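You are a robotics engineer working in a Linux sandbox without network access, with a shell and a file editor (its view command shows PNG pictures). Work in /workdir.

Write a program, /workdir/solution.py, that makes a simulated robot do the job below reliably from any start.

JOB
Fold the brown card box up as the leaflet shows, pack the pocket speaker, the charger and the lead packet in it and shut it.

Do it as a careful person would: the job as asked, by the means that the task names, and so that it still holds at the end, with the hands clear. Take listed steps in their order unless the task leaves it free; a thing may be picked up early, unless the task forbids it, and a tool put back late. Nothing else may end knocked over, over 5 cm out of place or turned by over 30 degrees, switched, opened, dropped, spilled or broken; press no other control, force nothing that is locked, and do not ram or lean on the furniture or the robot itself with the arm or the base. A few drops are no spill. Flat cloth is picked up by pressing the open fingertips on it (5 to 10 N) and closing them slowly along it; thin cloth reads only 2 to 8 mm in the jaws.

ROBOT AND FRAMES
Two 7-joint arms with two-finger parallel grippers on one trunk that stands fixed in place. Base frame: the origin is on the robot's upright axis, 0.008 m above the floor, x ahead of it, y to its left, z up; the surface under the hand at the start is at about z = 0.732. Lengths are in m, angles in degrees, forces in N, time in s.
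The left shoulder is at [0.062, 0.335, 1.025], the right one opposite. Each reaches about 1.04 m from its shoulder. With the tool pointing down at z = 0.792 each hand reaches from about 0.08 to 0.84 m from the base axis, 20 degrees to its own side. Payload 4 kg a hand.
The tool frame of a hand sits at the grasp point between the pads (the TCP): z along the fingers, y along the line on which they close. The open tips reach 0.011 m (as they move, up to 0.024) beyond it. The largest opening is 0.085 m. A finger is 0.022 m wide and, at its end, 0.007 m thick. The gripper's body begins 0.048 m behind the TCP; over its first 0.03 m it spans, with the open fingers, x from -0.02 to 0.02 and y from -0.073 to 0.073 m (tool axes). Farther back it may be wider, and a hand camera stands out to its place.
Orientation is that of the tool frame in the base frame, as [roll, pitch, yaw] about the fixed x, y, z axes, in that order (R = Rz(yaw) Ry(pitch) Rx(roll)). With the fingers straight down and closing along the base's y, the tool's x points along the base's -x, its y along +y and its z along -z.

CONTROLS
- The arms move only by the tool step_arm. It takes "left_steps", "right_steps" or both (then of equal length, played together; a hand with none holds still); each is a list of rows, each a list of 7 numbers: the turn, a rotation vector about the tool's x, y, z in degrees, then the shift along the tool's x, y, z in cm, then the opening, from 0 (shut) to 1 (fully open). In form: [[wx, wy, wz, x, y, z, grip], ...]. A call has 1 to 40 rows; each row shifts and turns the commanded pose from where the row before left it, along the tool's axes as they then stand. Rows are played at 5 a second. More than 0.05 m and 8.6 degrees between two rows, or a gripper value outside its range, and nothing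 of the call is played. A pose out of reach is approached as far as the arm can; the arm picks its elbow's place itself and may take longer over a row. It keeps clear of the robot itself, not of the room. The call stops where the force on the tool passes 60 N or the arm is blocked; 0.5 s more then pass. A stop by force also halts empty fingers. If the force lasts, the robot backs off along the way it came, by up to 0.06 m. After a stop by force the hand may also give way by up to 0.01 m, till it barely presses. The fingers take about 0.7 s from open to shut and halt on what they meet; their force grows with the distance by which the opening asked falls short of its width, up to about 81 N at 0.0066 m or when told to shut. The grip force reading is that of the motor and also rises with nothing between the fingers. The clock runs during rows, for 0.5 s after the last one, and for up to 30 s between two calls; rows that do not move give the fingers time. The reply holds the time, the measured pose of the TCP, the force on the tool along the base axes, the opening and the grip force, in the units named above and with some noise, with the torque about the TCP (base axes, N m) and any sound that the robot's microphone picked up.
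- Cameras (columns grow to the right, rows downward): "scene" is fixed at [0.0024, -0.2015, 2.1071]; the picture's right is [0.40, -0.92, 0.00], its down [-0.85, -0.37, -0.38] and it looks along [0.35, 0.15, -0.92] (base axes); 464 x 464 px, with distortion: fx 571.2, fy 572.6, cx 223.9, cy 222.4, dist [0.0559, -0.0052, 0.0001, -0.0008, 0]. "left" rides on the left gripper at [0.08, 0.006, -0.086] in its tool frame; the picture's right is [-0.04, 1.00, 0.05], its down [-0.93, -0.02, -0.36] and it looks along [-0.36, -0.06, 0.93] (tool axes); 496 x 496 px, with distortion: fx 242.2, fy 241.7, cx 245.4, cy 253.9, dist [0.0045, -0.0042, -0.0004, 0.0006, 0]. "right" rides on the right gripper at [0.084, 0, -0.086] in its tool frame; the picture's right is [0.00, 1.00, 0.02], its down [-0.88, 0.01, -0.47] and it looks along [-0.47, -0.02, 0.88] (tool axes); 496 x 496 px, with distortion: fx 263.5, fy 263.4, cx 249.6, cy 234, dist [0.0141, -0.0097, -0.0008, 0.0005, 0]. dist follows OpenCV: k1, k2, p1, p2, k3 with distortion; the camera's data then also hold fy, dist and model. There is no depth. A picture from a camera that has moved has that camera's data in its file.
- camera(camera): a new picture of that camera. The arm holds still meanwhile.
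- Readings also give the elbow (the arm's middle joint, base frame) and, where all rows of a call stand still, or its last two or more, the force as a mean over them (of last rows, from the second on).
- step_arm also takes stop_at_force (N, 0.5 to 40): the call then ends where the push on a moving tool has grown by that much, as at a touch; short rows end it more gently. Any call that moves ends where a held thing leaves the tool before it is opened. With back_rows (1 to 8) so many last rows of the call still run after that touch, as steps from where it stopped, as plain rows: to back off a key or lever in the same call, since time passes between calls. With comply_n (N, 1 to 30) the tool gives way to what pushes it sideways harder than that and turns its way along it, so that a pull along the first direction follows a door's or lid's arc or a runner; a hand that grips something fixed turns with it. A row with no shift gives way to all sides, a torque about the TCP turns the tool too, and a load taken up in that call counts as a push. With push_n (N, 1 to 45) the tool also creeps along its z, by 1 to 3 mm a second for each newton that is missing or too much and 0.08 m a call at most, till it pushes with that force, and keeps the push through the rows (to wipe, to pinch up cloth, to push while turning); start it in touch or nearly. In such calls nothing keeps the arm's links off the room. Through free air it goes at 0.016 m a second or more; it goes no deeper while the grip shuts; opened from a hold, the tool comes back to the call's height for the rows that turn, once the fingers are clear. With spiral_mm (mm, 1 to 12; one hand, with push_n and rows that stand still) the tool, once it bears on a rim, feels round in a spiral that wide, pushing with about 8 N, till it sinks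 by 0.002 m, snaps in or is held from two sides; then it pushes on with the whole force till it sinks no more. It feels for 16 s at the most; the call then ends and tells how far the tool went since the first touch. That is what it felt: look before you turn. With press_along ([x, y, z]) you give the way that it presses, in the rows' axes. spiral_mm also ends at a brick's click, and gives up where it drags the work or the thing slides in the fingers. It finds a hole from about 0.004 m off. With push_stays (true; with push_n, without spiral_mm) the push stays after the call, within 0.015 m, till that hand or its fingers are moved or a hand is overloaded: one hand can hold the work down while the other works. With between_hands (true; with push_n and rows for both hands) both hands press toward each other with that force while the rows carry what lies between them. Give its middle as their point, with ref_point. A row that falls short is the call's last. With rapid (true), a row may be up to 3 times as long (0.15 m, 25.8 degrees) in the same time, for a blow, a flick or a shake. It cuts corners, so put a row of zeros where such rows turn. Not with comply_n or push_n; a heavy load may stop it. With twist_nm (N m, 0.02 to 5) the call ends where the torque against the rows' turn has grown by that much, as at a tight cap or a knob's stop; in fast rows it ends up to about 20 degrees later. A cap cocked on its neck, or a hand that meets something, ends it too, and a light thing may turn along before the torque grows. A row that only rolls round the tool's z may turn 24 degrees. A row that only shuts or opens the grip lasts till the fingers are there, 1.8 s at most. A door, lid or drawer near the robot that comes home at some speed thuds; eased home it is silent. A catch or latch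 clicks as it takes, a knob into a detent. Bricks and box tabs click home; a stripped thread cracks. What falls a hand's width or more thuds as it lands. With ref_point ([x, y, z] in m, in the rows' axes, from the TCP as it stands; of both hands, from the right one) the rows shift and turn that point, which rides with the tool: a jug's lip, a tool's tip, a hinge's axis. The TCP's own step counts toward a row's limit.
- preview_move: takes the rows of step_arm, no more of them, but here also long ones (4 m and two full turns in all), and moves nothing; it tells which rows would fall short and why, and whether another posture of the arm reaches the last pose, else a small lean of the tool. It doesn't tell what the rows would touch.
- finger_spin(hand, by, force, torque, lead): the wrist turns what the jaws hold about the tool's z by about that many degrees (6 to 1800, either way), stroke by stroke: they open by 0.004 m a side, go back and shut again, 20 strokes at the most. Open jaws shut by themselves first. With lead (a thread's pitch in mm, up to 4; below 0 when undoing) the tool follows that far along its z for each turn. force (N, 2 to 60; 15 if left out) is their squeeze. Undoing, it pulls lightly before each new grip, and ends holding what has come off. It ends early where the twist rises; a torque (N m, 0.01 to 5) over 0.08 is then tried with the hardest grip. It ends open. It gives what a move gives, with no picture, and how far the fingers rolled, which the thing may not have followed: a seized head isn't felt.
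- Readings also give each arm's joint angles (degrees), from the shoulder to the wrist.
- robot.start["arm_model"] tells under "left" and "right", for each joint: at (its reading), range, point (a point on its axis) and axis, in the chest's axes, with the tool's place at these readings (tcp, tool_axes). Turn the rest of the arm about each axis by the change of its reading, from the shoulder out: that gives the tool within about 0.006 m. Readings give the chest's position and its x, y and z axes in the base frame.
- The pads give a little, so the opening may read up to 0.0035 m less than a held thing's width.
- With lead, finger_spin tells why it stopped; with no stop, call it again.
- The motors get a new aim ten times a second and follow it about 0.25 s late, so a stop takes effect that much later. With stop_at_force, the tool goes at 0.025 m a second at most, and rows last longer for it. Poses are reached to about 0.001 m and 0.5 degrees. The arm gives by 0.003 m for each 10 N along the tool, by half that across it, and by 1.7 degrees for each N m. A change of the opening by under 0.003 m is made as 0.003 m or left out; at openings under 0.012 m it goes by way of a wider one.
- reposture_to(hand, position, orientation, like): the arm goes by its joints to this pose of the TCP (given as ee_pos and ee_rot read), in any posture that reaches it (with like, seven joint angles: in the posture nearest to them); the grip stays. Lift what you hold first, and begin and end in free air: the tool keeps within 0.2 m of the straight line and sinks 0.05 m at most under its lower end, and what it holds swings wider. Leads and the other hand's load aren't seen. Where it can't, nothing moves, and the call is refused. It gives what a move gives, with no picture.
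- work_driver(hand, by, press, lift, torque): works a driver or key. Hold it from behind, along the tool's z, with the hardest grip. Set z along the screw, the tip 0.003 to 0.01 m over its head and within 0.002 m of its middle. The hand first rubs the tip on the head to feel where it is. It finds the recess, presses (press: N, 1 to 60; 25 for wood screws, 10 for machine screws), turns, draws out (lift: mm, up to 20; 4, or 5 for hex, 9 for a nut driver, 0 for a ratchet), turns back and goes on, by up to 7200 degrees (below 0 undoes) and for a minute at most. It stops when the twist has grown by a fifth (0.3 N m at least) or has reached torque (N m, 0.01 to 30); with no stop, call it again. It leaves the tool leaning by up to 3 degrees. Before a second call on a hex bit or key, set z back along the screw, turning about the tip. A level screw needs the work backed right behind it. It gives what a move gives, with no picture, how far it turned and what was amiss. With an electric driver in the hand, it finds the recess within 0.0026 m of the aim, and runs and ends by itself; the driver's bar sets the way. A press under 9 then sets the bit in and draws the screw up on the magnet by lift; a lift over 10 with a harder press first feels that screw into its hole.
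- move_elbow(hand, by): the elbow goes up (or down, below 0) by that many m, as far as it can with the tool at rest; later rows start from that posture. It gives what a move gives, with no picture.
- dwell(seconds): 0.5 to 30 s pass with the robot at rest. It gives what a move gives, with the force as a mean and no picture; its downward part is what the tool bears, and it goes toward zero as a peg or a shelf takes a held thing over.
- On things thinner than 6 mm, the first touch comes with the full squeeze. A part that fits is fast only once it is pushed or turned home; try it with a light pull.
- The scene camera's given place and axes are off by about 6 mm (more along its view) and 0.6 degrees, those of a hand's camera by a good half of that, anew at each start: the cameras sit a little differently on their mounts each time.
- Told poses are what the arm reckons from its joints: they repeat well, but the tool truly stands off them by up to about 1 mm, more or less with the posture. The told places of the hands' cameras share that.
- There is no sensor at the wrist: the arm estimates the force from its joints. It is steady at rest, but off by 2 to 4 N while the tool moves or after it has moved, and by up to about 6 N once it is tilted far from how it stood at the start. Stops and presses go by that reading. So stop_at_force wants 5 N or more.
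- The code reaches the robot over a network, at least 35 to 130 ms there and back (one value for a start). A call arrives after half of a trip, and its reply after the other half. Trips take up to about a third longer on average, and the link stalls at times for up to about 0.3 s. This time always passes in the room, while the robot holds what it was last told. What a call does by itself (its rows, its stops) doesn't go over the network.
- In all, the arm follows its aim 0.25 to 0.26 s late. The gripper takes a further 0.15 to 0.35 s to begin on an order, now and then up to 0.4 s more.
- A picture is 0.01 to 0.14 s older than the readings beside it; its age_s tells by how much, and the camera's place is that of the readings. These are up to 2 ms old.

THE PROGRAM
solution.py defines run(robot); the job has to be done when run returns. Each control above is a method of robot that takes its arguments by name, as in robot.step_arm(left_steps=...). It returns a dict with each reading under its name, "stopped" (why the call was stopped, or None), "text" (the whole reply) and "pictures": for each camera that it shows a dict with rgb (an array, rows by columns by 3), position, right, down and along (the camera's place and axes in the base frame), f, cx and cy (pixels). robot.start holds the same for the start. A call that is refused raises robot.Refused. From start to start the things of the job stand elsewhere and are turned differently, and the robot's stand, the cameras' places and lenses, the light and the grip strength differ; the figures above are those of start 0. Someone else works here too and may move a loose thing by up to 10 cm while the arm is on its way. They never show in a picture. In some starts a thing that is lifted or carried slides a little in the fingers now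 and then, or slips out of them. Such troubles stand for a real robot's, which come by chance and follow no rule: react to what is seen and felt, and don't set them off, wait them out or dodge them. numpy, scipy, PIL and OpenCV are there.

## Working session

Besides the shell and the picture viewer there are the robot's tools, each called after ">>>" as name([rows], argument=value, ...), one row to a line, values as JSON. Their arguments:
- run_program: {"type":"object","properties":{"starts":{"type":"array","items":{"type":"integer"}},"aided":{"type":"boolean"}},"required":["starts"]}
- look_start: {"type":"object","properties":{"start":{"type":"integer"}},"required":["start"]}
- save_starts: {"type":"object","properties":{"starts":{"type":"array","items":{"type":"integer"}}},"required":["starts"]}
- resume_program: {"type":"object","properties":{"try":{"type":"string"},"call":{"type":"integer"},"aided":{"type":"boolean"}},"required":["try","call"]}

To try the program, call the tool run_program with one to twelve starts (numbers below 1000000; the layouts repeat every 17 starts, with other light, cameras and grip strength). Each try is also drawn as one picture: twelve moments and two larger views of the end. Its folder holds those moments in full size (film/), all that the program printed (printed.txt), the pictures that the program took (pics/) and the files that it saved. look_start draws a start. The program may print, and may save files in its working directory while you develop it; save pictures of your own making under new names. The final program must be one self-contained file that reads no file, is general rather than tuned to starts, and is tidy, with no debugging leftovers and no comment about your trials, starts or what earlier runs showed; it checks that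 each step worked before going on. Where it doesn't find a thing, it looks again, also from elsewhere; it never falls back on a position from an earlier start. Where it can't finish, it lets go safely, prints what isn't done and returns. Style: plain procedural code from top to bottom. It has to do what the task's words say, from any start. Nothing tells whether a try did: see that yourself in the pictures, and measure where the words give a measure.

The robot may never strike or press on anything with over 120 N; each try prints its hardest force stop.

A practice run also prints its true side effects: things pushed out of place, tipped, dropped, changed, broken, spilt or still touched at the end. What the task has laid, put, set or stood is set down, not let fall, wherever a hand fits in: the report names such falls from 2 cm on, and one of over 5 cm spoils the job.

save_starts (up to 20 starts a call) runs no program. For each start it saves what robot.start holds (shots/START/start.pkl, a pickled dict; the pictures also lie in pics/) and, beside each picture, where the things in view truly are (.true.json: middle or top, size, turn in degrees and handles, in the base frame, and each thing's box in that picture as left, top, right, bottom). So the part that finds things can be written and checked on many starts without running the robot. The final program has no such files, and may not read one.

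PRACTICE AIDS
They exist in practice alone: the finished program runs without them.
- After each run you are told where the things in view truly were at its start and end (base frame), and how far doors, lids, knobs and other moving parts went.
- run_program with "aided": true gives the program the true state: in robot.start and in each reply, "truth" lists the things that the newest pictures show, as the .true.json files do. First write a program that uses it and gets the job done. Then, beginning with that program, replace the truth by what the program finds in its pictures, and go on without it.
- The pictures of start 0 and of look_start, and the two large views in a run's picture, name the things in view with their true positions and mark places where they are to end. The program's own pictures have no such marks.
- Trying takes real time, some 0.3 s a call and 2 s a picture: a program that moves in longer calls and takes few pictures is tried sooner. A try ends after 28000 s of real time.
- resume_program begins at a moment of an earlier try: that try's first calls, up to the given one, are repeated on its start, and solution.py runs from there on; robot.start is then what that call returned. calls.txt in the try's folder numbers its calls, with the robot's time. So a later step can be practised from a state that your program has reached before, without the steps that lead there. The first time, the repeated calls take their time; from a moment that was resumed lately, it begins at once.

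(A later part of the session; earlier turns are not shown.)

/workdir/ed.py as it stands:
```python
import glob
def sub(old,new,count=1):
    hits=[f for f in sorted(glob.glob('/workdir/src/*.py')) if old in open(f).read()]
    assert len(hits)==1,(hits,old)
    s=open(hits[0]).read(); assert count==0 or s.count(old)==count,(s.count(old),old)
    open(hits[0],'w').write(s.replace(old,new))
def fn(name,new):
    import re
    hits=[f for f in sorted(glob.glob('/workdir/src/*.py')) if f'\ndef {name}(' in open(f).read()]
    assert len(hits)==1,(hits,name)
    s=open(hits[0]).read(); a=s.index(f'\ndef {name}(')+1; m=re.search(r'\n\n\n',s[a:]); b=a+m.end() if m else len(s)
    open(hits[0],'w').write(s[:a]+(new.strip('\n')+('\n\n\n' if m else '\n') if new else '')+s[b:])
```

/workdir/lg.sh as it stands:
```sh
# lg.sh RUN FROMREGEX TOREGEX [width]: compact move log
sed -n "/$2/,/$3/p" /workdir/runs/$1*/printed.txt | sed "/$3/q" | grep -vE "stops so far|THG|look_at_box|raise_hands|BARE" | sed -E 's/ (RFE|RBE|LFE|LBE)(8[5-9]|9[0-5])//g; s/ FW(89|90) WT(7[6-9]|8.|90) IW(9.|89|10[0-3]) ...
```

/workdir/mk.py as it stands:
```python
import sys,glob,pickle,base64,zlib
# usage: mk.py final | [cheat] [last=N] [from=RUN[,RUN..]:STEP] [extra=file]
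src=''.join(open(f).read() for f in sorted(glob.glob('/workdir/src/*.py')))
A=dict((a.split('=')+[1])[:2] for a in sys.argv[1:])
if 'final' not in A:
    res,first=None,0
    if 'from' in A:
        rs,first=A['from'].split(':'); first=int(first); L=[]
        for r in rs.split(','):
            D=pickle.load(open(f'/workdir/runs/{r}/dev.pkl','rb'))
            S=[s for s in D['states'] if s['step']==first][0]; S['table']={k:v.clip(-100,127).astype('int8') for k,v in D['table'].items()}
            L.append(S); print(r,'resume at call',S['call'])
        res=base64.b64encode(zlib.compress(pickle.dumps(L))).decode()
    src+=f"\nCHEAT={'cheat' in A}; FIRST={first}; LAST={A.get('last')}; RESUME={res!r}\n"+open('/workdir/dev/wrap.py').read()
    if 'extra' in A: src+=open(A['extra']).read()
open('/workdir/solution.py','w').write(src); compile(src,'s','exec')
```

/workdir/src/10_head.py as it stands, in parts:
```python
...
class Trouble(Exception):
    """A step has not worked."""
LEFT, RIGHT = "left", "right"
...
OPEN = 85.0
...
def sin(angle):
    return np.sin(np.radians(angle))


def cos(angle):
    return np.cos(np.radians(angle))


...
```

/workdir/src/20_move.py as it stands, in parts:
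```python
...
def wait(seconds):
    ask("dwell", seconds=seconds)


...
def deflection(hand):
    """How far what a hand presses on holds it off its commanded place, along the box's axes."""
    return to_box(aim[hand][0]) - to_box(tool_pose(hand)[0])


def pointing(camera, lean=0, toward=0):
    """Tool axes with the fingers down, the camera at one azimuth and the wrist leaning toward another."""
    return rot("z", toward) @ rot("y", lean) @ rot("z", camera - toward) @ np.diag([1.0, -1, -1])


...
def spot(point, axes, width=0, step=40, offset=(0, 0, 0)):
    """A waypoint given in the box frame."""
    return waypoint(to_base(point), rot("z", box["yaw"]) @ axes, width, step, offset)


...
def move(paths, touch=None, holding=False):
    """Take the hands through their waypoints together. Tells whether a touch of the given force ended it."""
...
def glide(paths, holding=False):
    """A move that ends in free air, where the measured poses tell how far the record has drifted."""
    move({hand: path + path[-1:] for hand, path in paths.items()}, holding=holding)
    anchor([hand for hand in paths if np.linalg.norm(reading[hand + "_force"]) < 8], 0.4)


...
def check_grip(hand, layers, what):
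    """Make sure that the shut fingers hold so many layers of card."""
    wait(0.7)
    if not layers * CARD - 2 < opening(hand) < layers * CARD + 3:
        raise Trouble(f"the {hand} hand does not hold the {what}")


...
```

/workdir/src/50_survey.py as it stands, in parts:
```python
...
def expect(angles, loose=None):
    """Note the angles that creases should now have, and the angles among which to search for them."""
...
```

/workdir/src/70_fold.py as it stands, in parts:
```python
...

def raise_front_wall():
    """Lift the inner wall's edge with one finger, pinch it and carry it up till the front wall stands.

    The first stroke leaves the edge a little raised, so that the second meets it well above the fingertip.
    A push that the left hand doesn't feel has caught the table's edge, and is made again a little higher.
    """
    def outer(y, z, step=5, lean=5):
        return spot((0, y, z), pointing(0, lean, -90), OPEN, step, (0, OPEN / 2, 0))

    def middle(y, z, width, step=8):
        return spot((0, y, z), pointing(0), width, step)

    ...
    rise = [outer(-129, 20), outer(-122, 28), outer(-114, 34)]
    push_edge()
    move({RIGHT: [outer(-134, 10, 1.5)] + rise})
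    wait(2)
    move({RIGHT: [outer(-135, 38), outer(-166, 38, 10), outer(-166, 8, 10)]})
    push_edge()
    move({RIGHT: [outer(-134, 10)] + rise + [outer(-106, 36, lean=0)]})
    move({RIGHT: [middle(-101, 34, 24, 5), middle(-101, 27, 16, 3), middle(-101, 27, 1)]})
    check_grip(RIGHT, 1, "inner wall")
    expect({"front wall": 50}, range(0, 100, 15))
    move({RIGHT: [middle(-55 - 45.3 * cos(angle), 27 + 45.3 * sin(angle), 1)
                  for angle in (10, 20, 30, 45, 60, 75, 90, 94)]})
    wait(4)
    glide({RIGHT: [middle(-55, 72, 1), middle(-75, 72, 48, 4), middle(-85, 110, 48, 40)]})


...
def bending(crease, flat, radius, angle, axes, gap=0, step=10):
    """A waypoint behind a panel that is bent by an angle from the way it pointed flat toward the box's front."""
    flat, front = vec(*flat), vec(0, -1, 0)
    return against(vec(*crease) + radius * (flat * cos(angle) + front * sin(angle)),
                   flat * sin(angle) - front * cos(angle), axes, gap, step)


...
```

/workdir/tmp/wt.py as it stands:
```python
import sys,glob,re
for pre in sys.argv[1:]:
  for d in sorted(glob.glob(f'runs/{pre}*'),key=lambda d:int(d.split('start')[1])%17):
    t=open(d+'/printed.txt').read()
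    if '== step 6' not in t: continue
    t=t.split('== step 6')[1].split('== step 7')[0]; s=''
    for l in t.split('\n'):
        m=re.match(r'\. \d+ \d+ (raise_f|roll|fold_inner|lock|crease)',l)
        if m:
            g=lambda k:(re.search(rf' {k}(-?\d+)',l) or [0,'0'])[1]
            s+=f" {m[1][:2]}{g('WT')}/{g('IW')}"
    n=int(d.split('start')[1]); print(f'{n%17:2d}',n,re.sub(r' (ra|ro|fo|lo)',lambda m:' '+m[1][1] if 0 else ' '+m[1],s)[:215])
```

```bash
cd /workdir && ./lg.sh 087_start179 'step 6' 'step 7' 170 | tail -n +4; sed -n 290,420p src/70_fold.py
```

```text
232 407 fold:1310 L[-87 12 20] e[0 0 0] F[-3 1 0] w2.8/59 | RS73 err[-0.7 -0.5 -0.2 -0.2]
234 410 raise:1222 R[0 -121 14] e[0 1 0] F[-2 2 -1] w85.0/0 | RS73 err[-0.7 -0.5 -0.2 -0.2]
235 413 push:1216 R[0 -102 3] e[0 7 0] F[1 -9 4] w85.0/2 | FW1 RS73 err[-1.3 6.6 1.8 0.8] t1
236 417 raise:1226 R[0 -80 40] e[0 8 -2] F[3 -10 9] w85.0/3 L[-88 20 21] e[2 -8 -2] F[-2 12 -1] w3.2/58 | FW2 WT22 IW32 RS73 err[-2.1 10.6 1.8 1.8] t2
238 422 raise:1228 R[0 -124 12] e[0 0 0] F[-2 1 1] w85.0/0 | WT7 IW14 RS73 err[-0.7 -0.5 -0.2 -0.2]
239 425 push:1216 R[0 -100 4] e[0 5 -1] F[1 -9 6] w85.0/2 | FW1 WT7 IW14 RS73 err[-1.4 4.6 0.8 0.8] t1
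240 428 raise:1230 R[0 -65 37] e[0 2 -1] F[0 -3 2] w85.0/2 | FW8 WT26 IW52 RS73 err[-1.5 3.6 0.8 0.8] t1
241 432 raise:1231 R[-1 -104 29] e[0 3 -2] F[0 -4 3] w3.2/59 | FW1 WT21 IW70 RS73 err[-1.5 3.6 0.8 0.8] t1
243 436 raise:1234 R[-1 -53 79] e[1 1 -7] F[1 -4 11] w3.2/59 | FW90 WT5 IW-4 RS73 err[-1.5 3.6 0.8 0.8] t1
245 443 raise:1237 R[0 -85 111] e[0 0 -1] F[-2 2 2] w48.0/0 | FW50 WT10 IW16 RS73 err[-0.7 -0.5 -0.2 -0.2]
246 447 roll:1254 R[73 -120 45] e[0 0 -1] F[0 2 3] w85.0/0 | FW50 WT10 IW16 RS73 err[-0.7 -0.5 -0.2 -0.2]
247 452 roll:1256 R[44 -13 38] e[0 2 -3] F[2 -4 9] w85.0/4 | FW91 WT39 IW60 RS92 err[-1.5 3.6 -0.2 1.8]
248 455 roll:1258 R[33 -63 34] e[3 -2 -3] F[-2 4 5] w85.0/1 | FW88 WT39 IW65 RS82 err[1.2 -1.6 -0.2 -0.2]
249 459 fold:1270 R[33 -42 37] e[2 -1 -1] F[-3 -1 0] w37.2/4 | FW86 WT38 IW74 RS82 err[0.3 -0.5 0.8 0.8]
>> 250 ['stopped in row 4 (right hand): the held thing left the tool; the commanded pose is now the measured one']
251 463 fold:1271 R[36 -45 5] e[0 0 0] F[-2 2 5] w27.2/1 | FW89 WT39 IW115 RS86 err[0.3 -0.5 -0.2 -0.2]
252 471 fold:1272 R[37 -54 7] e[-1 1 3] F[-3 4 -3] w9.2/26 | FW91 WT59 IW121 RS88 err[0.3 -0.5 2.8 -0.2] t1
254 474 fold:1319 L[-86 12 75] e[-1 0 0] F[1 0 -2] w30.0/0 | FW91 WT60 IW120 RS88 err[0.3 -0.5 3.8 -0.2] t1
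255 477 lock:1289 L[-59 -52 59] e[-1 0 0] F[3 0 0] w0.0/51 | FW91 WT60 IW120 RS88 err[0.3 -0.5 4.8 -0.2] t1
256 480 lock:1291 L[-59 -51 55] e[-1 0 -13] F[1 -4 32] w0.0/54 R[38 -54 6] e[-1 1 4] F[-1 4 -5] w9.2/26 | FW90 WT60 IW119 RS88 err[1.3 -0.6 1.8 -0.2] t1
>> 257 ['heard: click, click']
257 482 lock:1292 R[37 -54 8] e[-1 1 2] F[-1 3 -2] w10.4/1 L[-58 -50 52] e[-2 -2 -10] F[3 -2 26] w0.0/54 | FW91 WT80 IW99 err[1.3 -0.6 -0.2 -0.2]
258 484 lock:1297 L[-58 -50 52] e[-2 -2 -16] F[3 -3 36] w0.0/54 R[37 -54 9] e[-1 1 1] F[0 2 -1] w14.4/0 | FW91 WT89 IW91 err[1.3 -0.6 -0.2 -0.2]
259 485 bear:318 L[-58 -50 51] e[-2 -2 -18] F[3 -3 40] w0.0/54 | FW91 WT91 IW89 err[1.3 -0.6 -0.2 -0.2]
261 495 fold:1321 L[-88 -50 121] e[0 0 0] F[1 2 -2] w0.0/51 R[37 -54 109] e[0 1 1] F[-1 2 0] w30.0/0 | FW89 WT92 IW87 err[1.3 -0.6 -0.2 -0.2]
LOC 265 [0.95] 465 91 -87 err[0.2 -0.8 -0.2 0.4] t0 FW90/89 WT80/92 IW100/87 RS92/90 LS92/90 0.2s
== step 7 fold_lid () call 265 t=498
    """A waypoint that rides on the tray while it is lifted and tipped forward."""
    return spot(vec(0, -58, 1.4 * tilt) + rot("x", tilt) @ (point + vec(0, 58, 0)), rot("x", tilt) @ axes, width, step)


def on_lid(back_wall, x, distance):
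    """A point on the back wall and lid, lying in one plane, at a distance from the base."""
    return vec(x, 56.5 + distance * cos(back_wall), CARD / 2 + distance * sin(back_wall))


def lid_from_above(hand, x, width=0, z=128, step=30):
    return spot((x, 56.5, z), pointing(outward(hand), 22, outward(hand)), width, step)


def take_lid(hand, x):
    """Pinch the upright lid from above."""
    aside = spot((SIDE[hand] * 140, 30, 215), pointing(outward(hand) + 35 * SIDE[hand], 22, outward(hand)), 40)
    glide({hand: [aside, lid_from_above(hand, x, 40, 215)]})
    glide({hand: [lid_from_above(hand, x, 40, step=15)]})
    move({hand: [lid_from_above(hand, x)]})
    check_grip(hand, 1, "lid")


def on_front_wall(hand, z, width, y=-55):
    return spot((SIDE[hand] * 45, y, z), pointing(outward(hand), 15, outward(hand)), width)


def take_front_wall(hand):
    aside = spot((SIDE[hand] * 120, -50, 130), pointing(outward(hand) + 20 * SIDE[hand], 25, outward(hand)), 36)
    glide({hand: [aside, on_front_wall(hand, 90, 40, -59), on_front_wall(hand, 18, 40, -59)]})
    move({hand: [on_front_wall(hand, 18, 0, -59), on_front_wall(hand, 18, 0)]})
    check_grip(hand, 3, "front wall")
    move({hand: [on_front_wall(hand, 13, 0)]})


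def leave_front_wall(hand):
    glide({hand: [on_front_wall(hand, 16, 36)] * 3 + [on_front_wall(hand, 100, 36)]})


def raise_back_wall():
    """Tip the tray so that the left hand can take the lid, fold the back wall up and hand the lid to the right hand."""
    def on_wall(tilt, width=0, z=14):
        return on_tray(tilt, vec(28, -53.2, z), pointing(0), width)

    def from_left(tilt, back_wall, x=-58, width=0, step=15):
        return on_tray(tilt, on_lid(back_wall, x, 88), rot("x", back_wall) @ pointing(90, 90, 180), width, step)

    start = box["folds"]["back wall"]
    tilt = np.clip((50 - start) / 2, 0, 20)
    glide({RIGHT: [on_wall(0, 36, 90), on_wall(0, 36)],
           LEFT: [spot((-170, 30, 170), pointing(90, 30, 180), 40), from_left(tilt, start, -150, 40, 40)]})
    check_place()
    move({RIGHT: [on_wall(0)]})
    check_grip(RIGHT, 3, "front wall")
    move({RIGHT: [on_wall(angle) for angle in np.linspace(0, tilt, 6)]}, holding=True)
    move({LEFT: [from_left(tilt, start, width=40), from_left(tilt, start)]})
    check_grip(LEFT, 1, "lid")
    expect({"back wall": 88}, range(0, 80, 8))
    shares = np.linspace(0, 1, 13)
    move({RIGHT: [on_wall(tilt * (1 - share ** 2)) for share in shares],
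          LEFT: [from_left(tilt * (1 - share ** 2), start + (90 - start) * share) for share in shares]}, holding=True)
    wait(3)
    glide({RIGHT: [on_wall(0, 34)] * 3 + [on_wall(0, 34, 84)]})
    take_lid(RIGHT, -8)
    glide({LEFT: [from_left(0, 90, width=30)] * 3 + [from_left(0, 90, -150, 30, 30)]})


def catch_lid():
    """Draw a lid that already stands off the table upright, and pinch it with the right hand."""
    def behind_flap(angle, gap=0, rise=0, step=12):
        return spot(on_lid(angle, 0, 184) + (0, 2 + gap, rise - 28), pointing(0), 50, step, (0, -25, 0))

    start = box["folds"]["back wall"]
    glide({RIGHT: [spot((80, 80, 220), pointing(0), 50), behind_flap(start, 20, 70, 40),
                   behind_flap(start, 20, 3, 20)]})
    take_front_wall(LEFT)
    expect({"back wall": 88}, range(0, 80, 8))
    move({RIGHT: [behind_flap(angle) for angle in np.linspace(start, 90, 9)]
          + [lid_from_above(RIGHT, -8, 14, step=4), lid_from_above(RIGHT, -8)]})
    check_grip(RIGHT, 1, "lid")
    leave_front_wall(LEFT)


def fold_wing(hand):
    """Sweep a wing of the upright lid forward and nearly flat onto the lid."""
    def on_wing(angle, gap=0, step=10):
        return bending((way * 81.9, 56.5, 112), (way, 0, 0), 27, angle, axes, gap, step)

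    way = SIDE[hand]
    axes = rot("x", 12) @ pointing(90, 35, 0) if hand == RIGHT else rot("z", 12) @ pointing(90, 65, 180)
    glide({hand: [spot((way * 165, 50, 112), axes), spot((way * 165, 95, 112), axes), on_wing(0, 14, 25)]})
    expect({hand + " wing": 90}, range(0, 120, 15))
    move({hand: [on_wing(angle) for angle in range(0, 169, 14)]})
    wait(6)
    glide({hand: [on_wing(140, 3), on_wing(110, 5), on_wing(80, 10), spot((way * 150, 20, 130), axes)]})
    search_fold(look(), hand + " wing", range(0, 120, 15))
    if box["folds"][hand + " wing"] < 50:
        raise Trouble(f"the {hand} wing is not folded")


def pass_lid():
    """Go hand over hand along the lid's top, till the left hand holds it near the right wing."""
    take_lid(LEFT, -52)
    for hand, start, end in ((RIGHT, -8, 54), (LEFT, -52, 10)):
        move({hand: [lid_from_above(hand, start, 14)] * 3 + [lid_from_above(hand, end, 14, step=15)] * 2
              + [lid_from_above(hand, end)]})
        check_grip(hand, 1, "lid")
    glide({RIGHT: [lid_from_above(RIGHT, 54, 30)] * 3 + [lid_from_above(RIGHT, 160, 30, 150)]})


def fold_flap():
    """Pinch the flap and lay the lid back under it, with the right hand holding the front wall."""
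    def on_flap(back_wall, lean, depth=10, width=0, step=12):
        return spot(on_lid(back_wall, -25, 148.2), pointing(180, lean, -90), width, step, (0, 0, depth))

    take_front_wall(RIGHT)
    move({LEFT: [lid_from_above(LEFT, 10, 7)] * 3 + [on_flap(90, 0, width=7)] * 2 + [on_flap(90, 0)]})
    check_grip(LEFT, 1, "flap")
    expect({"back wall": 28}, range(0, 80, 8))
    expect({"flap": 68}, range(0, 120, 10))
    move({LEFT: [on_flap(90 - 80 * share, 38 * share) for share in np.linspace(0, 1, 12)]}, holding=True)
    wait(5)
    move({LEFT: [on_flap(10 + 55 * share, 38 + 2 * share) for share in np.linspace(0, 1, 8)]}, holding=True)
    wait(3)
    glide({LEFT: [on_flap(55, 35), on_flap(55, 35, width=30), on_flap(55, 35, 70, 30, 25)]})
    leave_front_wall(RIGHT)


def seat_inner_wall():
    """Press the front wall's top down once more, since a hold on that wall draws the inner wall up a little."""
    glide({RIGHT: [on_wall_top(RIGHT, 40, 70), on_wall_top(RIGHT, 40, 56, 7)]})
    move({RIGHT: [on_wall_top(RIGHT, 40, 35, 3)]})
```

```bash
cd /workdir; cat > tmp/e.py <<'E'
from ed import *
sub('''    check_grip(RIGHT, 1, "inner wall")
''','''    check_grip(RIGHT, 1, "inner wall")
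    for y in (-101, -95, -89, -83, -77, -71):
        move({RIGHT: [middle(y, 36, 1, 3)]})
    wait(3)
    move({RIGHT: [middle(-100, 36, 1, 3)]})
''')
E
cp -r src keep/src_087; PYTHONPATH=. python3 tmp/e.py; python3 mk.py from=087_start196:6 last=7; sed -n 120,200p src/20_move.py
```

```text
087_start196 resume at call 174


def move(paths, touch=None, holding=False):
    """Take the hands through their waypoints together. Tells whether a touch of the given force ended it."""
    trails = {hand: [aim[hand]] for hand in paths}
    for index in range(max(map(len, paths.values()))):
        ends = {hand: within_reach(hand, path[min(index, len(path) - 1)]) for hand, path in paths.items()}
        for hand, poses in stretch({hand: trail[-1] for hand, trail in trails.items()}, ends).items():
            trails[hand] += poses
    options = {"stop_at_force": touch} if touch else {}
    done, count = 0, min(map(len, trails.values())) - 1
    while done < count:
        rows = {hand + "_steps": rows_along([aim[hand]] + trail[done + 1:done + 41]) for hand, trail in trails.items()}
        reply = ask("step_arm", **rows, **options)
        stop = re.search(r"stopped in row (\d+)", reply["text"])
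        done = min(done + (int(stop.group(1)) if stop else 40), count)
        aim.update({hand: trail[done] for hand, trail in trails.items()})
        short = re.findall(r"short by ([\d.]+) m and ([\d.]+) degrees", reply["text"])
        if not reply["stopped"] and not short:
            continue
        anchor(HANDS if reply["stopped"] else [hand for hand in HANDS if hand + " hand out of reach" in reply["text"]])
        if any(float(metres) > 0.006 or float(degrees) > 4 for metres, degrees in short):
            raise Trouble("a pose is out of reach")
        if "as much as was asked" in reply["text"]:
            return True
        if "left the tool" in reply["text"] and not holding:
            done -= 1
        elif reply["stopped"]:
            raise Trouble(f"the arm stopped: {reply['stopped']}")
    return False


def glide(paths, holding=False):
    """A move that ends in free air, where the measured poses tell how far the record has drifted."""
    move({hand: path + path[-1:] for hand, path in paths.items()}, holding=holding)
    anchor([hand for hand in paths if np.linalg.norm(reading[hand + "_force"]) < 8], 0.4)


def set_jaws(hand, width):
    move({hand: [(*aim[hand][:2], min(width, OPEN), 1)]})


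def bear_down(hand, force):
    """Aim a hand that presses down as much deeper as the arm's give needs for a force in N."""
    more = deflection(hand)[2] * (force / max(reading[hand + "_force"][2], 1) - 1)
    move({hand: [shifted(aim[hand], (0, 0, np.clip(more, -13, 3)), 5)]})


def check_grip(hand, layers, what):
    """Make sure that the shut fingers hold so many layers of card."""
    wait(0.7)
    if not layers * CARD - 2 < opening(hand) < layers * CARD + 3:
        raise Trouble(f"the {hand} hand does not hold the {what}")


def outward(hand):
    """The azimuth of a hand's own side of the box."""
    return 90 - 90 * SIDE[hand]


def raise_hands(height):
    """Take the fingertips straight up to at least a height over the table."""
    paths = {hand: [shifted(aim[hand], (0, 0, height - fingertips(hand)[2]), 30)]
             for hand in HANDS if fingertips(hand)[2] < height - 5}
    if paths:
        move(paths)


def let_go():
    """Ease off, open whatever grips, and draw both hands back along their fingers and then up."""
    paths = {}
    for hand in HANDS:
        place, axes, width = tool_pose(hand)
        width = min(width + 20, OPEN) if width > 1.5 else 0
        paths[hand] = [(place, axes, aim[hand][2], 5)] + [(place, axes, width, 5)] * 4
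        paths[hand].append((place - axes[:, 2] * 60, axes, width, 12))
    move(paths)
    raise_hands(CLEAR)
```

>>> resume_program(try="087_start196", call=174, aided=true)

```text
start 196: the program ran to its end; ended at 443 s after 49 calls; force stops 0; side effects: none; picture: runs/088_start196/film.png
truly, at the start (base frame, m): brown card box middle [0.514, 0.035, 0.751], turned 69.0 degrees; pocket speaker middle [0.702, 0.226, 0.76], turned 81.0 degrees; brown card box inside top [0.513, 0.035, 0.753], turned 69.0 degrees; charger middle [0.362, -0.129, 0.759], turned 53.0 degrees; lead packet middle [0.47, 0.225, 0.759], turned -51.0 degrees; brown card box left front ear middle [0.551, -0.097, 0.751], turned to -0.0 degrees (shut 90.0, open 0.0); brown card box left side middle [0.475, -0.067, 0.751], turned to 0.0 degrees (shut 90.0, open 0.0); brown card box left back ear middle [0.401, -0.038, 0.751], turned to 0.0 degrees (shut 90.0, open 0.0); brown card box front wall middle [0.588, 0.006, 0.751], turned to -0.0 degrees (shut 90.0, open 0.0); brown card box wall top middle [0.612, -0.004, 0.751], turned to -0.0 degrees (shut 90.0, open 0.0); leaflet middle [0.708, -0.375, 0.883], turned -95.0 degrees; brown card box inner wall middle [0.636, -0.013, 0.751], turned to 0.0 degrees (shut 90.0, open 0.0); brown card box right back ear middle [0.481, 0.165, 0.751], turned to 0.0 degrees (shut 90.0, open 0.0); brown card box right lid wing middle [0.405, 0.183, 0.751], turned to 0.0 degrees (shut 90.0, open 0.0); brown card box left lid wing middle [0.334, 0.0, 0.751], turned to 0.0 degrees (shut 90.0, open 0.0); brown card box back wall middle [0.441, 0.064, 0.751], turned to -0.0 degrees (shut 90.0, open 0.0)
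truly, at the end (base frame, m): brown card box middle [0.475, 0.047, 0.751], turned -90.0 degrees; pocket speaker middle [0.702, 0.226, 0.76], turned 81.0 degrees; brown card box inside top [0.477, 0.047, 0.753], turned -90.0 degrees; charger middle [0.379, -0.222, 0.759], turned 53.0 degrees; lead packet middle [0.472, 0.338, 0.759], turned -51.0 degrees; brown card box left side middle [0.476, 0.134, 0.774], turned to 89.6 degrees (shut 90.0, open 0.0); brown card box right side middle [0.475, -0.04, 0.774], turned to 89.6 degrees (shut 90.0, open 0.0); brown card box right back ear middle [0.528, -0.015, 0.774], turned to 89.0 degrees (shut 90.0, open 0.0); brown card box left back ear middle [0.529, 0.108, 0.774], turned to 89.8 degrees (shut 90.0, open 0.0); brown card box wall top middle [0.422, 0.047, 0.796], turned to 91.5 degrees (shut 90.0, open 0.0); brown card box inner wall middle [0.426, 0.047, 0.774], turned to 87.6 degrees (shut 90.0, open 0.0); brown card box front wall middle [0.418, 0.047, 0.774], turned to 89.4 degrees (shut 90.0, open 0.0); brown card box back wall middle [0.555, 0.046, 0.751], turned to -0.0 degrees (shut 90.0, open 0.0); brown card box right lid wing middle [0.63, -0.052, 0.751], turned to 0.0 degrees (shut 90.0, open 0.0); brown card box left lid wing middle [0.632, 0.144, 0.751], turned to 0.0 degrees (shut 90.0, open 0.0); brown card box lid middle [0.629, 0.046, 0.751], turned to 0.0 degrees (shut 90.0, open 0.0)
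truly, parts that move: brown card box left front ear turns from 90 (shut) to 0 (open) degrees: -0 at the start, -2 to 154.7 on the way, 89.6 at the end; brown card box left side turns from 90 (shut) to 0 (open) degrees: 0 at the start, 0 to 135.3 on the way, 89.6 at the end; brown card box left back ear turns from 90 (shut) to 0 (open) degrees: 0 at the start, -2 to 152.6 on the way, 89.8 at the end; brown card box front wall turns from 90 (shut) to 0 (open) degrees: -0 at the start, -0 to 90.9 on the way, 89.4 at the end; brown card box wall top turns from 90 (shut) to 0 (open) degrees: -0 at the start, -1.7 to 92.9 on the way, 91.5 at the end; brown card box inner wall turns from 90 (shut) to 0 (open) degrees: 0 at the start, 0 to 124.4 on the way, 87.6 at the end; brown card box right back ear turns from 90 (shut) to 0 (open) degrees: 0 at the start, -3.9 to 152.9 on the way, 89 at the end; brown card box right lid wing turns from 90 (shut) to 0 (open) degrees: 0 at the start, 0 to 0.7 on the way, 0 at the end
```

```bash
cd /workdir && ./lg.sh 088 'step 6' 'END' 180 | tail -n +5
```

```text
183 344 raise:1222 R[0 -122 14] e[0 1 0] F[-2 0 -1] w84.8/0 | RS74 err[0.1 -0.6 -0.1 -0.2]
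184 347 push:1216 R[0 -103 3] e[0 8 -1] F[1 -14 6] w85.0/2 | FW1 RS74 err[-2.0 5.4 0.9 0.8] t1
185 351 raise:1226 R[1 -79 41] e[-1 7 -3] F[4 -12 9] w85.0/2 | FW1 WT11 IW47 RS74 err[-2.0 9.4 1.9 1.8] t1
187 356 raise:1228 R[1 -124 11] e[-1 0 0] F[-1 -1 1] w84.8/0 | WT1 IW24 RS74 err[0.1 0.4 0.9 -0.2]
188 359 push:1216 R[0 -102 3] e[0 7 -1] F[-1 -14 3] w85.0/2 | WT1 IW24 RS74 err[-0.9 2.4 0.9 0.8]
189 362 raise:1230 R[-1 -65 36] e[1 2 0] F[-1 -5 1] w85.0/2 | FW10 WT14 IW65 RS74 err[-0.9 2.4 0.9 0.8]
190 366 raise:1231 R[0 -105 28] e[0 4 -1] F[-2 -8 2] w3.2/33 | FW1 WT10 IW81 RS74 err[0.1 2.4 0.9 0.8]
192 368 raise:1234 R[0 -104 36] e[0 3 0] F[0 -6 -1] w3.2/32 | FW10 WT10 IW72 RS74 err[0.1 3.4 0.9 0.8] t1
193 369 raise:1234 R[1 -102 36] e[-1 7 0] F[2 -12 1] w3.2/33 | FW9 WT10 IW73 RS74 err[-1.0 4.4 0.9 1.8] t1
194 370 raise:1234 R[1 -99 35] e[-1 9 0] F[2 -16 0] w3.2/33 | FW10 WT10 IW74 RS74 err[-1.0 8.4 0.9 1.8] t1
195 371 raise:1234 R[1 -95 35] e[-1 11 1] F[2 -18 2] w3.6/33 L[-89 20 22] e[2 -7 -2] F[-1 13 1] w3.2/33 | FW9 WT11 IW75 RS74 err[-2.1 11.4 1.9 2.8] t1
196 372 raise:1234 R[1 -93 35] e[-1 15 1] F[2 -22 1] w4.0/34 L[-90 20 22] e[3 -8 -2] F[-3 14 0] w3.6/33 | FW9 WT12 IW76 RS74 err[-3.1 12.4 1.9 2.8] t1
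197 373 raise:1234 R[1 -87 35] e[-1 15 1] F[3 -23 3] w4.8/34 L[-91 23 23] e[4 -11 -3] F[-3 15 1] w3.6/33 | FW9 WT12 IW79 RS74 err[-3.1 16.4 2.9 3.8] t2
199 379 raise:1236 R[0 -103 35] e[0 3 1] F[-2 -4 -1] w3.2/32 | FW9 WT10 IW73 RS74 err[0.0 5.4 0.9 0.8] t1
200 382 raise:1238 R[-1 -53 78] e[0 1 -6] F[5 -6 10] w3.2/33 | FW91 WT-2 IW3 RS74 err[0.0 4.4 0.9 0.8] t1
202 389 raise:1241 R[0 -84 111] e[0 -1 -1] F[-1 -1 -2] w48.3/0 | FW50 WT2 IW26 RS74 err[0.1 -0.6 -0.1 -0.2]
203 393 roll:1258 R[74 -120 44] e[-1 0 0] F[-2 -1 0] w84.8/0 | FW50 WT2 IW26 RS74 err[0.1 -0.6 -0.1 -0.2]
204 398 roll:1260 R[45 -14 37] e[-1 3 -3] F[5 -7 7] w85.0/2 | FW91 WT17 IW83 RS92 err[-1.9 3.4 -0.1 1.8]
205 401 roll:1262 R[34 -62 33] e[2 -3 -3] F[-1 1 3] w85.0/2 | FW87 WT12 IW96 RS81 err[0.1 1.4 -0.1 0.8]
206 405 fold:1274 R[35 -41 37] e[1 -1 -2] F[-4 -2 0] w36.7/1 | FW87 WT12 IW100 RS82 err[1.1 0.5 -0.1 0.8]
207 408 fold:1275 R[35 -44 24] e[1 -2 -19] F[4 -8 33] w29.2/11 | FW91 WT30 IW113 RS85 err[1.1 0.5 -0.1 0.8]
208 411 fold:1276 R[35 -53 18] e[1 0 -8] F[0 -4 13] w10.1/32 | FW91 WT53 IW124 RS87 err[1.1 0.5 0.9 0.8]
210 415 fold:1323 L[-87 13 75] e[0 -1 0] F[2 1 -1] w30.0/0 R[35 -53 17] e[1 0 -7] F[-1 -3 12] w9.2/29 | FW91 WT58 IW122 RS88 err[1.1 0.5 0.9 0.8] t1
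211 419 lock:1293 L[-59 -52 60] e[0 0 0] F[2 -2 -1] w0.0/30 R[35 -53 17] e[1 0 -7] F[-1 -3 11] w9.2/29 | FW91 WT58 IW121 RS88 err[1.1 1.5 0.9 0.8]
212 421 lock:1295 L[-59 -51 54] e[0 -1 -12] F[-1 -7 28] w0.0/28 R[35 -53 17] e[1 -1 -7] F[-1 -2 10] w9.2/29 | FW91 WT59 IW120 RS88 err[1.1 1.5 -0.1 0.8]
213 424 lock:1296 R[37 -51 11] e[-1 -2 -1] F[2 1 1] w12.0/8 L[-59 -50 53] e[0 -1 -11] F[-1 -6 26] w0.0/28 | FW90 WT70 IW106 RS88 err[1.1 1.5 -0.1 -0.2]
214 425 lock:1295 L[-59 -50 53] e[0 -1 -14] F[-1 -6 29] w0.0/28 R[37 -52 11] e[-1 -1 -1] F[1 -1 1] w9.2/35 | FW90 WT71 IW110 RS88 err[1.1 1.5 -0.1 0.8]
>> 215 ['heard: click, click']
215 427 lock:1296 R[36 -52 12] e[0 -1 -2] F[-2 -1 0] w9.7/2 L[-59 -50 52] e[0 -2 -13] F[-2 -4 29] w0.0/28 | err[1.1 1.5 -0.1 0.8]
216 429 lock:1301 L[-59 -49 51] e[0 -2 -16] F[-4 -5 34] w0.0/28 R[37 -52 12] e[-1 -1 -2] F[-2 -2 -1] w14.5/0 | FW91 WT82 IW97 err[1.1 1.5 -0.1 0.8]
217 429 bear:318 L[-59 -49 51] e[0 -2 -18] F[-5 -6 39] w0.0/27 | FW91 WT86 IW94 err[1.1 1.5 -0.1 0.8]
219 440 fold:1325 L[-89 -49 121] e[0 0 0] F[0 2 -1] w0.0/31 R[36 -52 111] e[0 -1 -1] F[0 -2 -2] w30.0/0 | FW89 WT92 IW88 err[1.1 1.5 -0.1 0.8]
LOC 223 [0.94] 476 47 -90 err[0.4 -0.8 -0.1 0.4] t0 FW89/89 WT80/92 IW100/88 RS90/90 LS91/90 0.2s
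The box is folded, packed and shut.
END 223 t=443 FW89 WT92 IW88 err[0.4 -0.8 -0.1 0.4]
```

```bash
cd /workdir && cp keep/src_087/* src/ && cat > tmp/e.py <<'E'
from ed import *
fn('raise_front_wall','''def on_inner_wall(y, z, width, step=8):
    return spot((0, y, z), pointing(0), width, step)


def wall_arc(angles, over):
    """The fingertips' way at a height over the front wall's top, while that wall turns through some angles."""
    return [on_inner_wall(-55 - 45.3 * cos(angle), over + 45.3 * sin(angle), 1) for angle in angles]


def raise_front_wall():
    """Lift the inner wall's edge with one finger, pinch it and carry it up till the front wall stands.

    The first stroke leaves the edge a little raised, so that the second meets it well above the fingertip.
    A push that the left hand doesn't feel has caught the table's edge, and is made again a little higher.
    """
    def outer(y, z, step=5, lean=5):
        return spot((0, y, z), pointing(0, lean, -90), OPEN, step, (0, OPEN / 2, 0))

    def push_edge():
        for start, z in ((-157, -1), (-154, -0.6), (-154, -0.2), (-154, 0.2), (-154, 0.6), (-154, 1)):
            move({RIGHT: [outer(start, 8)] + [outer(y, z) for y in (start, start, -150, -137, -137)]})
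            if deflection(RIGHT)[1] + deflection(LEFT)[1] < 9:
                return
            move({RIGHT: [outer(-163, z), outer(-163, z), outer(-163, 8)]})
        raise Trouble("the finger does not get to the inner wall's edge")

    glide({RIGHT: [outer(-163, 120, 40), outer(-163, 10, 40)]})
    expect({"inner wall": 20}, range(-45, 136, 15))
    rise = [outer(-129, 20), outer(-122, 28), outer(-114, 34)]
    push_edge()
    move({RIGHT: [outer(-134, 10, 1.5)] + rise})
    wait(2)
    move({RIGHT: [outer(-135, 38), outer(-166, 38, 10), outer(-166, 8, 10)]})
    push_edge()
    move({RIGHT: [outer(-134, 10)] + rise + [outer(-106, 36, lean=0)]})
    move({RIGHT: [on_inner_wall(-101, 34, 24, 5), on_inner_wall(-101, 27, 16, 3), on_inner_wall(-101, 27, 1)]})
    check_grip(RIGHT, 1, "inner wall")
    expect({"front wall": 50}, range(0, 100, 15))
    move({RIGHT: wall_arc((10, 20, 30, 45, 60, 75, 90), 27)})


def crease_wall_top():
    """Pinch the standing wall right down to its top and lay it out and back, so that the lower crease there breaks.

    Else the upper crease, only 6.6 mm from it, may take all the bending.
    """
    move({RIGHT: [on_inner_wall(-56, 72, 9)] * 4 + [on_inner_wall(-56, 48, 9, 4), on_inner_wall(-56, 48, 1)]})
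    check_grip(RIGHT, 1, "inner wall")
    move({RIGHT: wall_arc((75, 60, 45, 30, 15), 3)})
    wait(3)
    move({RIGHT: wall_arc((30, 45, 60, 75, 90, 94), 3)})
    wait(4)
    glide({RIGHT: [on_inner_wall(-55, 48, 1), on_inner_wall(-75, 52, 48, 4), on_inner_wall(-85, 110, 48, 20)]})
''')
sub('''        raise_front_wall()
''','''        raise_front_wall()
        crease_wall_top()
''')
E
PYTHONPATH=. python3 tmp/e.py; python3 mk.py from=087_start196:6 last=7
```

```text
087_start196 resume at call 174
```

>>> resume_program(try="087_start196", call=174, aided=true)

```text
start 196: the program ran to its end; ended at 444 s after 51 calls; force stops 0; side effects: none; picture: runs/089_start196/film.png
truly, at the start (base frame, m): brown card box middle [0.514, 0.035, 0.751], turned 69.0 degrees; pocket speaker middle [0.702, 0.226, 0.76], turned 81.0 degrees; brown card box inside top [0.513, 0.035, 0.753], turned 69.0 degrees; charger middle [0.362, -0.129, 0.759], turned 53.0 degrees; lead packet middle [0.47, 0.225, 0.759], turned -51.0 degrees; brown card box left front ear middle [0.551, -0.097, 0.751], turned to -0.0 degrees (shut 90.0, open 0.0); brown card box left side middle [0.475, -0.067, 0.751], turned to 0.0 degrees (shut 90.0, open 0.0); brown card box left back ear middle [0.401, -0.038, 0.751], turned to 0.0 degrees (shut 90.0, open 0.0); brown card box front wall middle [0.588, 0.006, 0.751], turned to -0.0 degrees (shut 90.0, open 0.0); brown card box wall top middle [0.612, -0.004, 0.751], turned to -0.0 degrees (shut 90.0, open 0.0); leaflet middle [0.708, -0.375, 0.883], turned -95.0 degrees; brown card box inner wall middle [0.636, -0.013, 0.751], turned to 0.0 degrees (shut 90.0, open 0.0); brown card box right back ear middle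 [0.481, 0.165, 0.751], turned to 0.0 degrees (shut 90.0, open 0.0); brown card box right lid wing middle [0.405, 0.183, 0.751], turned to 0.0 degrees (shut 90.0, open 0.0); brown card box left lid wing middle [0.334, 0.0, 0.751], turned to 0.0 degrees (shut 90.0, open 0.0); brown card box back wall middle [0.441, 0.064, 0.751], turned to -0.0 degrees (shut 90.0, open 0.0)
truly, at the end (base frame, m): brown card box middle [0.484, 0.046, 0.751], turned -91.0 degrees; pocket speaker middle [0.702, 0.226, 0.76], turned 81.0 degrees; brown card box inside top [0.486, 0.046, 0.753], turned -91.0 degrees; charger middle [0.379, -0.222, 0.759], turned 53.0 degrees; lead packet middle [0.472, 0.338, 0.759], turned -51.0 degrees; brown card box left side middle [0.485, 0.133, 0.774], turned to 89.2 degrees (shut 90.0, open 0.0); brown card box right side middle [0.484, -0.04, 0.774], turned to 89.2 degrees (shut 90.0, open 0.0); brown card box right back ear middle [0.537, -0.016, 0.774], turned to 88.9 degrees (shut 90.0, open 0.0); brown card box left back ear middle [0.538, 0.107, 0.774], turned to 89.7 degrees (shut 90.0, open 0.0); brown card box wall top middle [0.431, 0.047, 0.797], turned to 88.4 degrees (shut 90.0, open 0.0); brown card box inner wall middle [0.435, 0.047, 0.774], turned to 90.7 degrees (shut 90.0, open 0.0); brown card box front wall middle [0.427, 0.047, 0.774], turned to 89.3 degrees (shut 90.0, open 0.0); brown card box back wall middle [0.564, 0.046, 0.751], turned to -0.0 degrees (shut 90.0, open 0.0); brown card box right lid wing middle [0.639, -0.053, 0.751], turned to 0.1 degrees (shut 90.0, open 0.0); brown card box left lid wing middle [0.641, 0.143, 0.751], turned to 0.1 degrees (shut 90.0, open 0.0); brown card box lid middle [0.638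, 0.045, 0.751], turned to 0.0 degrees (shut 90.0, open 0.0)
truly, parts that move: brown card box left front ear turns from 90 (shut) to 0 (open) degrees: -0 at the start, -0 to 91.9 on the way, 89.6 at the end; brown card box left side turns from 90 (shut) to 0 (open) degrees: 0 at the start, 0 to 90.3 on the way, 89.2 at the end; brown card box left back ear turns from 90 (shut) to 0 (open) degrees: 0 at the start, 0 to 89.9 on the way, 89.7 at the end; brown card box front wall turns from 90 (shut) to 0 (open) degrees: -0 at the start, -0 to 90.7 on the way, 89.3 at the end; brown card box wall top turns from 90 (shut) to 0 (open) degrees: -0 at the start, -0.8 to 89.7 on the way, 88.4 at the end; brown card box inner wall turns from 90 (shut) to 0 (open) degrees: 0 at the start, 0 to 124.2 on the way, 90.7 at the end; brown card box right back ear turns from 90 (shut) to 0 (open) degrees: 0 at the start, 0 to 89.1 on the way, 88.9 at the end; brown card box right lid wing turns from 90 (shut) to 0 (open) degrees: 0 at the start, 0 to 0.1 on the way, 0.1 at the end
```

```bash
cd /workdir && ./lg.sh 089 'step 6' 'END' 180 | tail -n +10
```

```text
189 362 raise:1236 R[0 -65 36] e[0 1 0] F[-1 -5 1] w85.0/2 | FW10 WT15 IW62 RS74 err[0.1 3.5 0.9 0.8]
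190 366 raise:1237 R[0 -104 28] e[0 3 -1] F[-2 -7 2] w3.2/33 | FW1 WT12 IW79 RS74 err[0.1 4.5 0.9 0.8] t1
192 370 raise:1240 R[-1 -57 78] e[1 1 -5] F[0 -6 8] w3.2/33 | FW85 WT-1 IW8 RS74 err[0.1 4.5 0.9 0.8] t1
193 373 crease:1248 R[0 -63 56] e[0 7 -9] F[4 -13 16] w14.5/38 | FW46 WT14 IW78 RS74 err[0.1 3.5 0.9 0.8]
the right hand does not hold the inner wall; trying again
195 378 let:349 L[-87 30 80] e[0 0 -1] F[0 -2 -2] w22.9/0 R[1 -61 118] e[-1 -1 -1] F[-1 -1 -2] w34.4/0 | FW40 WT4 IW40 RS74 LS80 err[0.1 7.5 -0.1 0.8]
LOC 199 [0.88] 482 48 -90 err[0.3 -1.4 -0.1 -0.4] t0 FW42/40 IW43/40 RS75/74 LS82/80 0.3s
200 387 fold:1325 L[-92 12 21] e[0 0 -1] F[1 0 -1] w35.7/0 R[60 -110 150] e[0 0 0] F[-1 -1 -1] w85.0/0 | FW40 WT4 IW40 RS74 LS80 err[0.3 -1.4 -0.1 -0.4]
203 389 fold:1327 L[-86 12 20] e[0 0 0] F[1 -1 -1] w2.7/33 | FW40 WT4 IW40 RS74 err[0.4 -0.4 0.9 -0.4]
205 394 roll:1271 R[73 -120 44] e[0 0 0] F[-1 -1 2] w85.0/0 | FW40 WT4 IW40 RS74 err[0.4 -0.4 0.9 -0.4]
206 399 roll:1273 R[45 -13 37] e[-1 2 -2] F[2 -7 5] w85.0/0 | FW91 WT16 IW86 err[-2.6 2.6 -0.1 0.6]
207 402 roll:1275 R[34 -63 33] e[2 -2 -2] F[-2 1 2] w85.0/0 | FW87 WT12 IW96 RS81 err[0.4 0.6 0.9 0.6]
208 406 fold:1287 R[35 -42 37] e[1 0 -1] F[-4 -1 -2] w37.6/4 | FW87 WT11 IW102 RS82 err[0.4 -0.4 0.9 0.6]
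209 409 fold:1288 R[34 -45 25] e[2 -1 -20] F[4 -9 34] w29.6/12 | FW91 WT30 IW114 RS85 err[0.4 -0.4 -0.1 0.6]
210 412 fold:1289 R[34 -53 20] e[1 0 -10] F[0 -4 16] w10.7/27 | FW91 WT51 IW124 RS87 err[0.4 -0.4 0.9 0.6]
212 416 fold:1337 L[-87 12 76] e[0 0 -1] F[3 2 -2] w30.0/0 R[34 -53 19] e[2 0 -9] F[0 -4 18] w9.2/36 | FW91 WT59 IW121 RS88 err[1.4 1.6 -0.1 -0.4]
213 419 lock:1306 L[-61 -52 60] e[1 0 0] F[1 -1 -4] w0.0/28 R[35 -52 19] e[2 -1 -9] F[-2 -4 18] w9.2/36 | FW91 WT59 IW120 RS88 err[1.4 1.6 -0.1 -0.4]
214 422 lock:1308 L[-60 -51 54] e[0 -1 -12] F[-1 -4 26] w0.0/28 R[35 -52 19] e[1 -1 -9] F[-1 -3 11] w9.2/37 | FW90 WT60 IW119 RS88 err[1.4 2.6 -0.1 -0.4]
215 424 lock:1309 R[37 -52 10] e[-1 -1 0] F[1 0 -1] w9.7/4 L[-60 -50 53] e[0 -2 -11] F[-3 -4 22] w0.0/28 | FW90 WT70 IW110 RS88 LS88 err[1.4 2.6 -0.1 -0.4]
216 426 lock:1308 L[-60 -50 53] e[0 -2 -14] F[-4 -5 27] w0.0/27 R[37 -52 10] e[-1 -1 0] F[2 2 -1] w9.2/36 | FW90 WT73 IW108 RS88 LS88 err[1.4 2.6 -0.1 -0.4]
>> 217 ['heard: click, click']
217 427 lock:1309 R[37 -53 11] e[-1 0 -1] F[-2 0 0] w10.1/4 L[-60 -50 52] e[0 -2 -13] F[-3 -4 26] w0.0/28 | err[1.4 1.6 -0.1 -0.4]
218 429 lock:1314 L[-60 -50 52] e[0 -2 -16] F[-5 -6 32] w0.0/28 R[36 -53 11] e[0 0 -1] F[-1 -1 0] w14.5/0 | FW91 WT82 IW97 err[2.4 1.6 -0.1 -0.4]
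219 430 bear:318 L[-60 -49 51] e[0 -3 -20] F[-6 -8 40] w0.0/28 | FW91 WT86 IW95 err[2.4 1.6 -0.1 -0.4]
221 440 fold:1339 L[-90 -49 121] e[1 0 0] F[1 -2 0] w0.0/28 R[36 -53 112] e[0 0 -2] F[-2 -1 -1] w30.4/0 | err[2.4 1.6 -0.1 -1.4]
LOC 225 [0.93] 485 47 -91 err[0.9 -1.0 -0.1 -0.5] t0 FW89/89 RS90/89 LS91/89 0.2s
The box is folded, packed and shut.
END 225 t=443 err[0.9 -1.0 -0.1 -0.5]
```

```bash
cd /workdir && cat > tmp/e.py <<'E'
from ed import *
fn('on_inner_wall','''def on_inner_wall(y, z, width, step=8):
    return spot((5, y, z), pointing(0), width, step)
''')
fn('wall_arc','''def wall_arc(angles, over, width=1):
    """The outer fingertip's way at a height over the front wall's top, while that wall turns through some angles."""
    return [on_inner_wall(width / 2 - 55.5 - 45.3 * cos(angle), over + 45.3 * sin(angle), width) for angle in angles]
''')
sub('''(10, 20, 30, 45, 60, 75, 90), 27)})
''','''(10, 20, 30, 45, 60, 75, 90, 94), 27)})
    wait(2)
''')
sub('''    move({RIGHT: [on_inner_wall(-56, 72, 9)] * 4 + [on_inner_wall(-56, 48, 9, 4), on_inner_wall(-56, 48, 1)]})
''','''    move({RIGHT: [on_inner_wall(-55, 72, 1), on_inner_wall(-80, 72, 44, 4)] + wall_arc([10], 26, 44)})
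    move({RIGHT: wall_arc((45, 60, 75, 90, 96), 3, 44)})
    move({RIGHT: [on_inner_wall(-51, 48, 1, 4)]})
''')
E
PYTHONPATH=. python3 tmp/e.py; python3 mk.py from=087_start196:6 last=7
```

```text
087_start196 resume at call 174
```

>>> resume_program(try="087_start196", call=174, aided=true)

```text
start 196: the program ran to its end; ended at 451 s after 50 calls; force stops 0; side effects: none; picture: runs/090_start196/film.png
truly, at the start (base frame, m): brown card box middle [0.514, 0.035, 0.751], turned 69.0 degrees; pocket speaker middle [0.702, 0.226, 0.76], turned 81.0 degrees; brown card box inside top [0.513, 0.035, 0.753], turned 69.0 degrees; charger middle [0.362, -0.129, 0.759], turned 53.0 degrees; lead packet middle [0.47, 0.225, 0.759], turned -51.0 degrees; brown card box left front ear middle [0.551, -0.097, 0.751], turned to -0.0 degrees (shut 90.0, open 0.0); brown card box left side middle [0.475, -0.067, 0.751], turned to 0.0 degrees (shut 90.0, open 0.0); brown card box left back ear middle [0.401, -0.038, 0.751], turned to 0.0 degrees (shut 90.0, open 0.0); brown card box front wall middle [0.588, 0.006, 0.751], turned to -0.0 degrees (shut 90.0, open 0.0); brown card box wall top middle [0.612, -0.004, 0.751], turned to -0.0 degrees (shut 90.0, open 0.0); leaflet middle [0.708, -0.375, 0.883], turned -95.0 degrees; brown card box inner wall middle [0.636, -0.013, 0.751], turned to 0.0 degrees (shut 90.0, open 0.0); brown card box right back ear middle [0.481, 0.165, 0.751], turned to 0.0 degrees (shut 90.0, open 0.0); brown card box right lid wing middle [0.405, 0.183, 0.751], turned to 0.0 degrees (shut 90.0, open 0.0); brown card box left lid wing middle [0.334, 0.0, 0.751], turned to 0.0 degrees (shut 90.0, open 0.0); brown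 card box back wall middle [0.441, 0.064, 0.751], turned to -0.0 degrees (shut 90.0, open 0.0)
truly, at the end (base frame, m): brown card box middle [0.476, 0.044, 0.751], turned -92.0 degrees; pocket speaker middle [0.702, 0.226, 0.76], turned 81.0 degrees; brown card box inside top [0.477, 0.044, 0.753], turned -92.0 degrees; charger middle [0.379, -0.222, 0.759], turned 53.0 degrees; lead packet middle [0.472, 0.338, 0.759], turned -51.0 degrees; brown card box right side middle [0.473, -0.043, 0.774], turned to 89.2 degrees (shut 90.0, open 0.0); brown card box left side middle [0.478, 0.131, 0.774], turned to 89.2 degrees (shut 90.0, open 0.0); brown card box right back ear middle [0.528, -0.019, 0.774], turned to 88.9 degrees (shut 90.0, open 0.0); brown card box left back ear middle [0.531, 0.104, 0.774], turned to 89.8 degrees (shut 90.0, open 0.0); brown card box wall top middle [0.422, 0.046, 0.797], turned to 88.0 degrees (shut 90.0, open 0.0); brown card box inner wall middle [0.426, 0.045, 0.775], turned to 91.1 degrees (shut 90.0, open 0.0); brown card box front wall middle [0.419, 0.046, 0.774], turned to 89.3 degrees (shut 90.0, open 0.0); brown card box back wall middle [0.555, 0.042, 0.751], turned to -0.0 degrees (shut 90.0, open 0.0); brown card box right lid wing middle [0.629, -0.058, 0.751], turned to 0.1 degrees (shut 90.0, open 0.0); brown card box left lid wing middle [0.634, 0.138, 0.751], turned to 0.3 degrees (shut 90.0, open 0.0); brown card box lid middle [0.629, 0.04, 0.751], turned to -0.0 degrees (shut 90.0, open 0.0)
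truly, parts that move: brown card box left front ear turns from 90 (shut) to 0 (open) degrees: -0 at the start, -0 to 105.4 on the way, 89.6 at the end; brown card box left side turns from 90 (shut) to 0 (open) degrees: 0 at the start, 0 to 90.7 on the way, 89.2 at the end; brown card box left back ear turns from 90 (shut) to 0 (open) degrees: 0 at the start, 0 to 89.9 on the way, 89.8 at the end; brown card box front wall turns from 90 (shut) to 0 (open) degrees: -0 at the start, -0 to 91.2 on the way, 89.3 at the end; brown card box wall top turns from 90 (shut) to 0 (open) degrees: -0 at the start, -1.1 to 89.3 on the way, 88 at the end; brown card box inner wall turns from 90 (shut) to 0 (open) degrees: 0 at the start, -1.7 to 117.7 on the way, 91.1 at the end; brown card box right back ear turns from 90 (shut) to 0 (open) degrees: 0 at the start, 0 to 89.1 on the way, 88.9 at the end; brown card box right lid wing turns from 90 (shut) to 0 (open) degrees: 0 at the start, 0 to 0.1 on the way, 0.1 at the end
```

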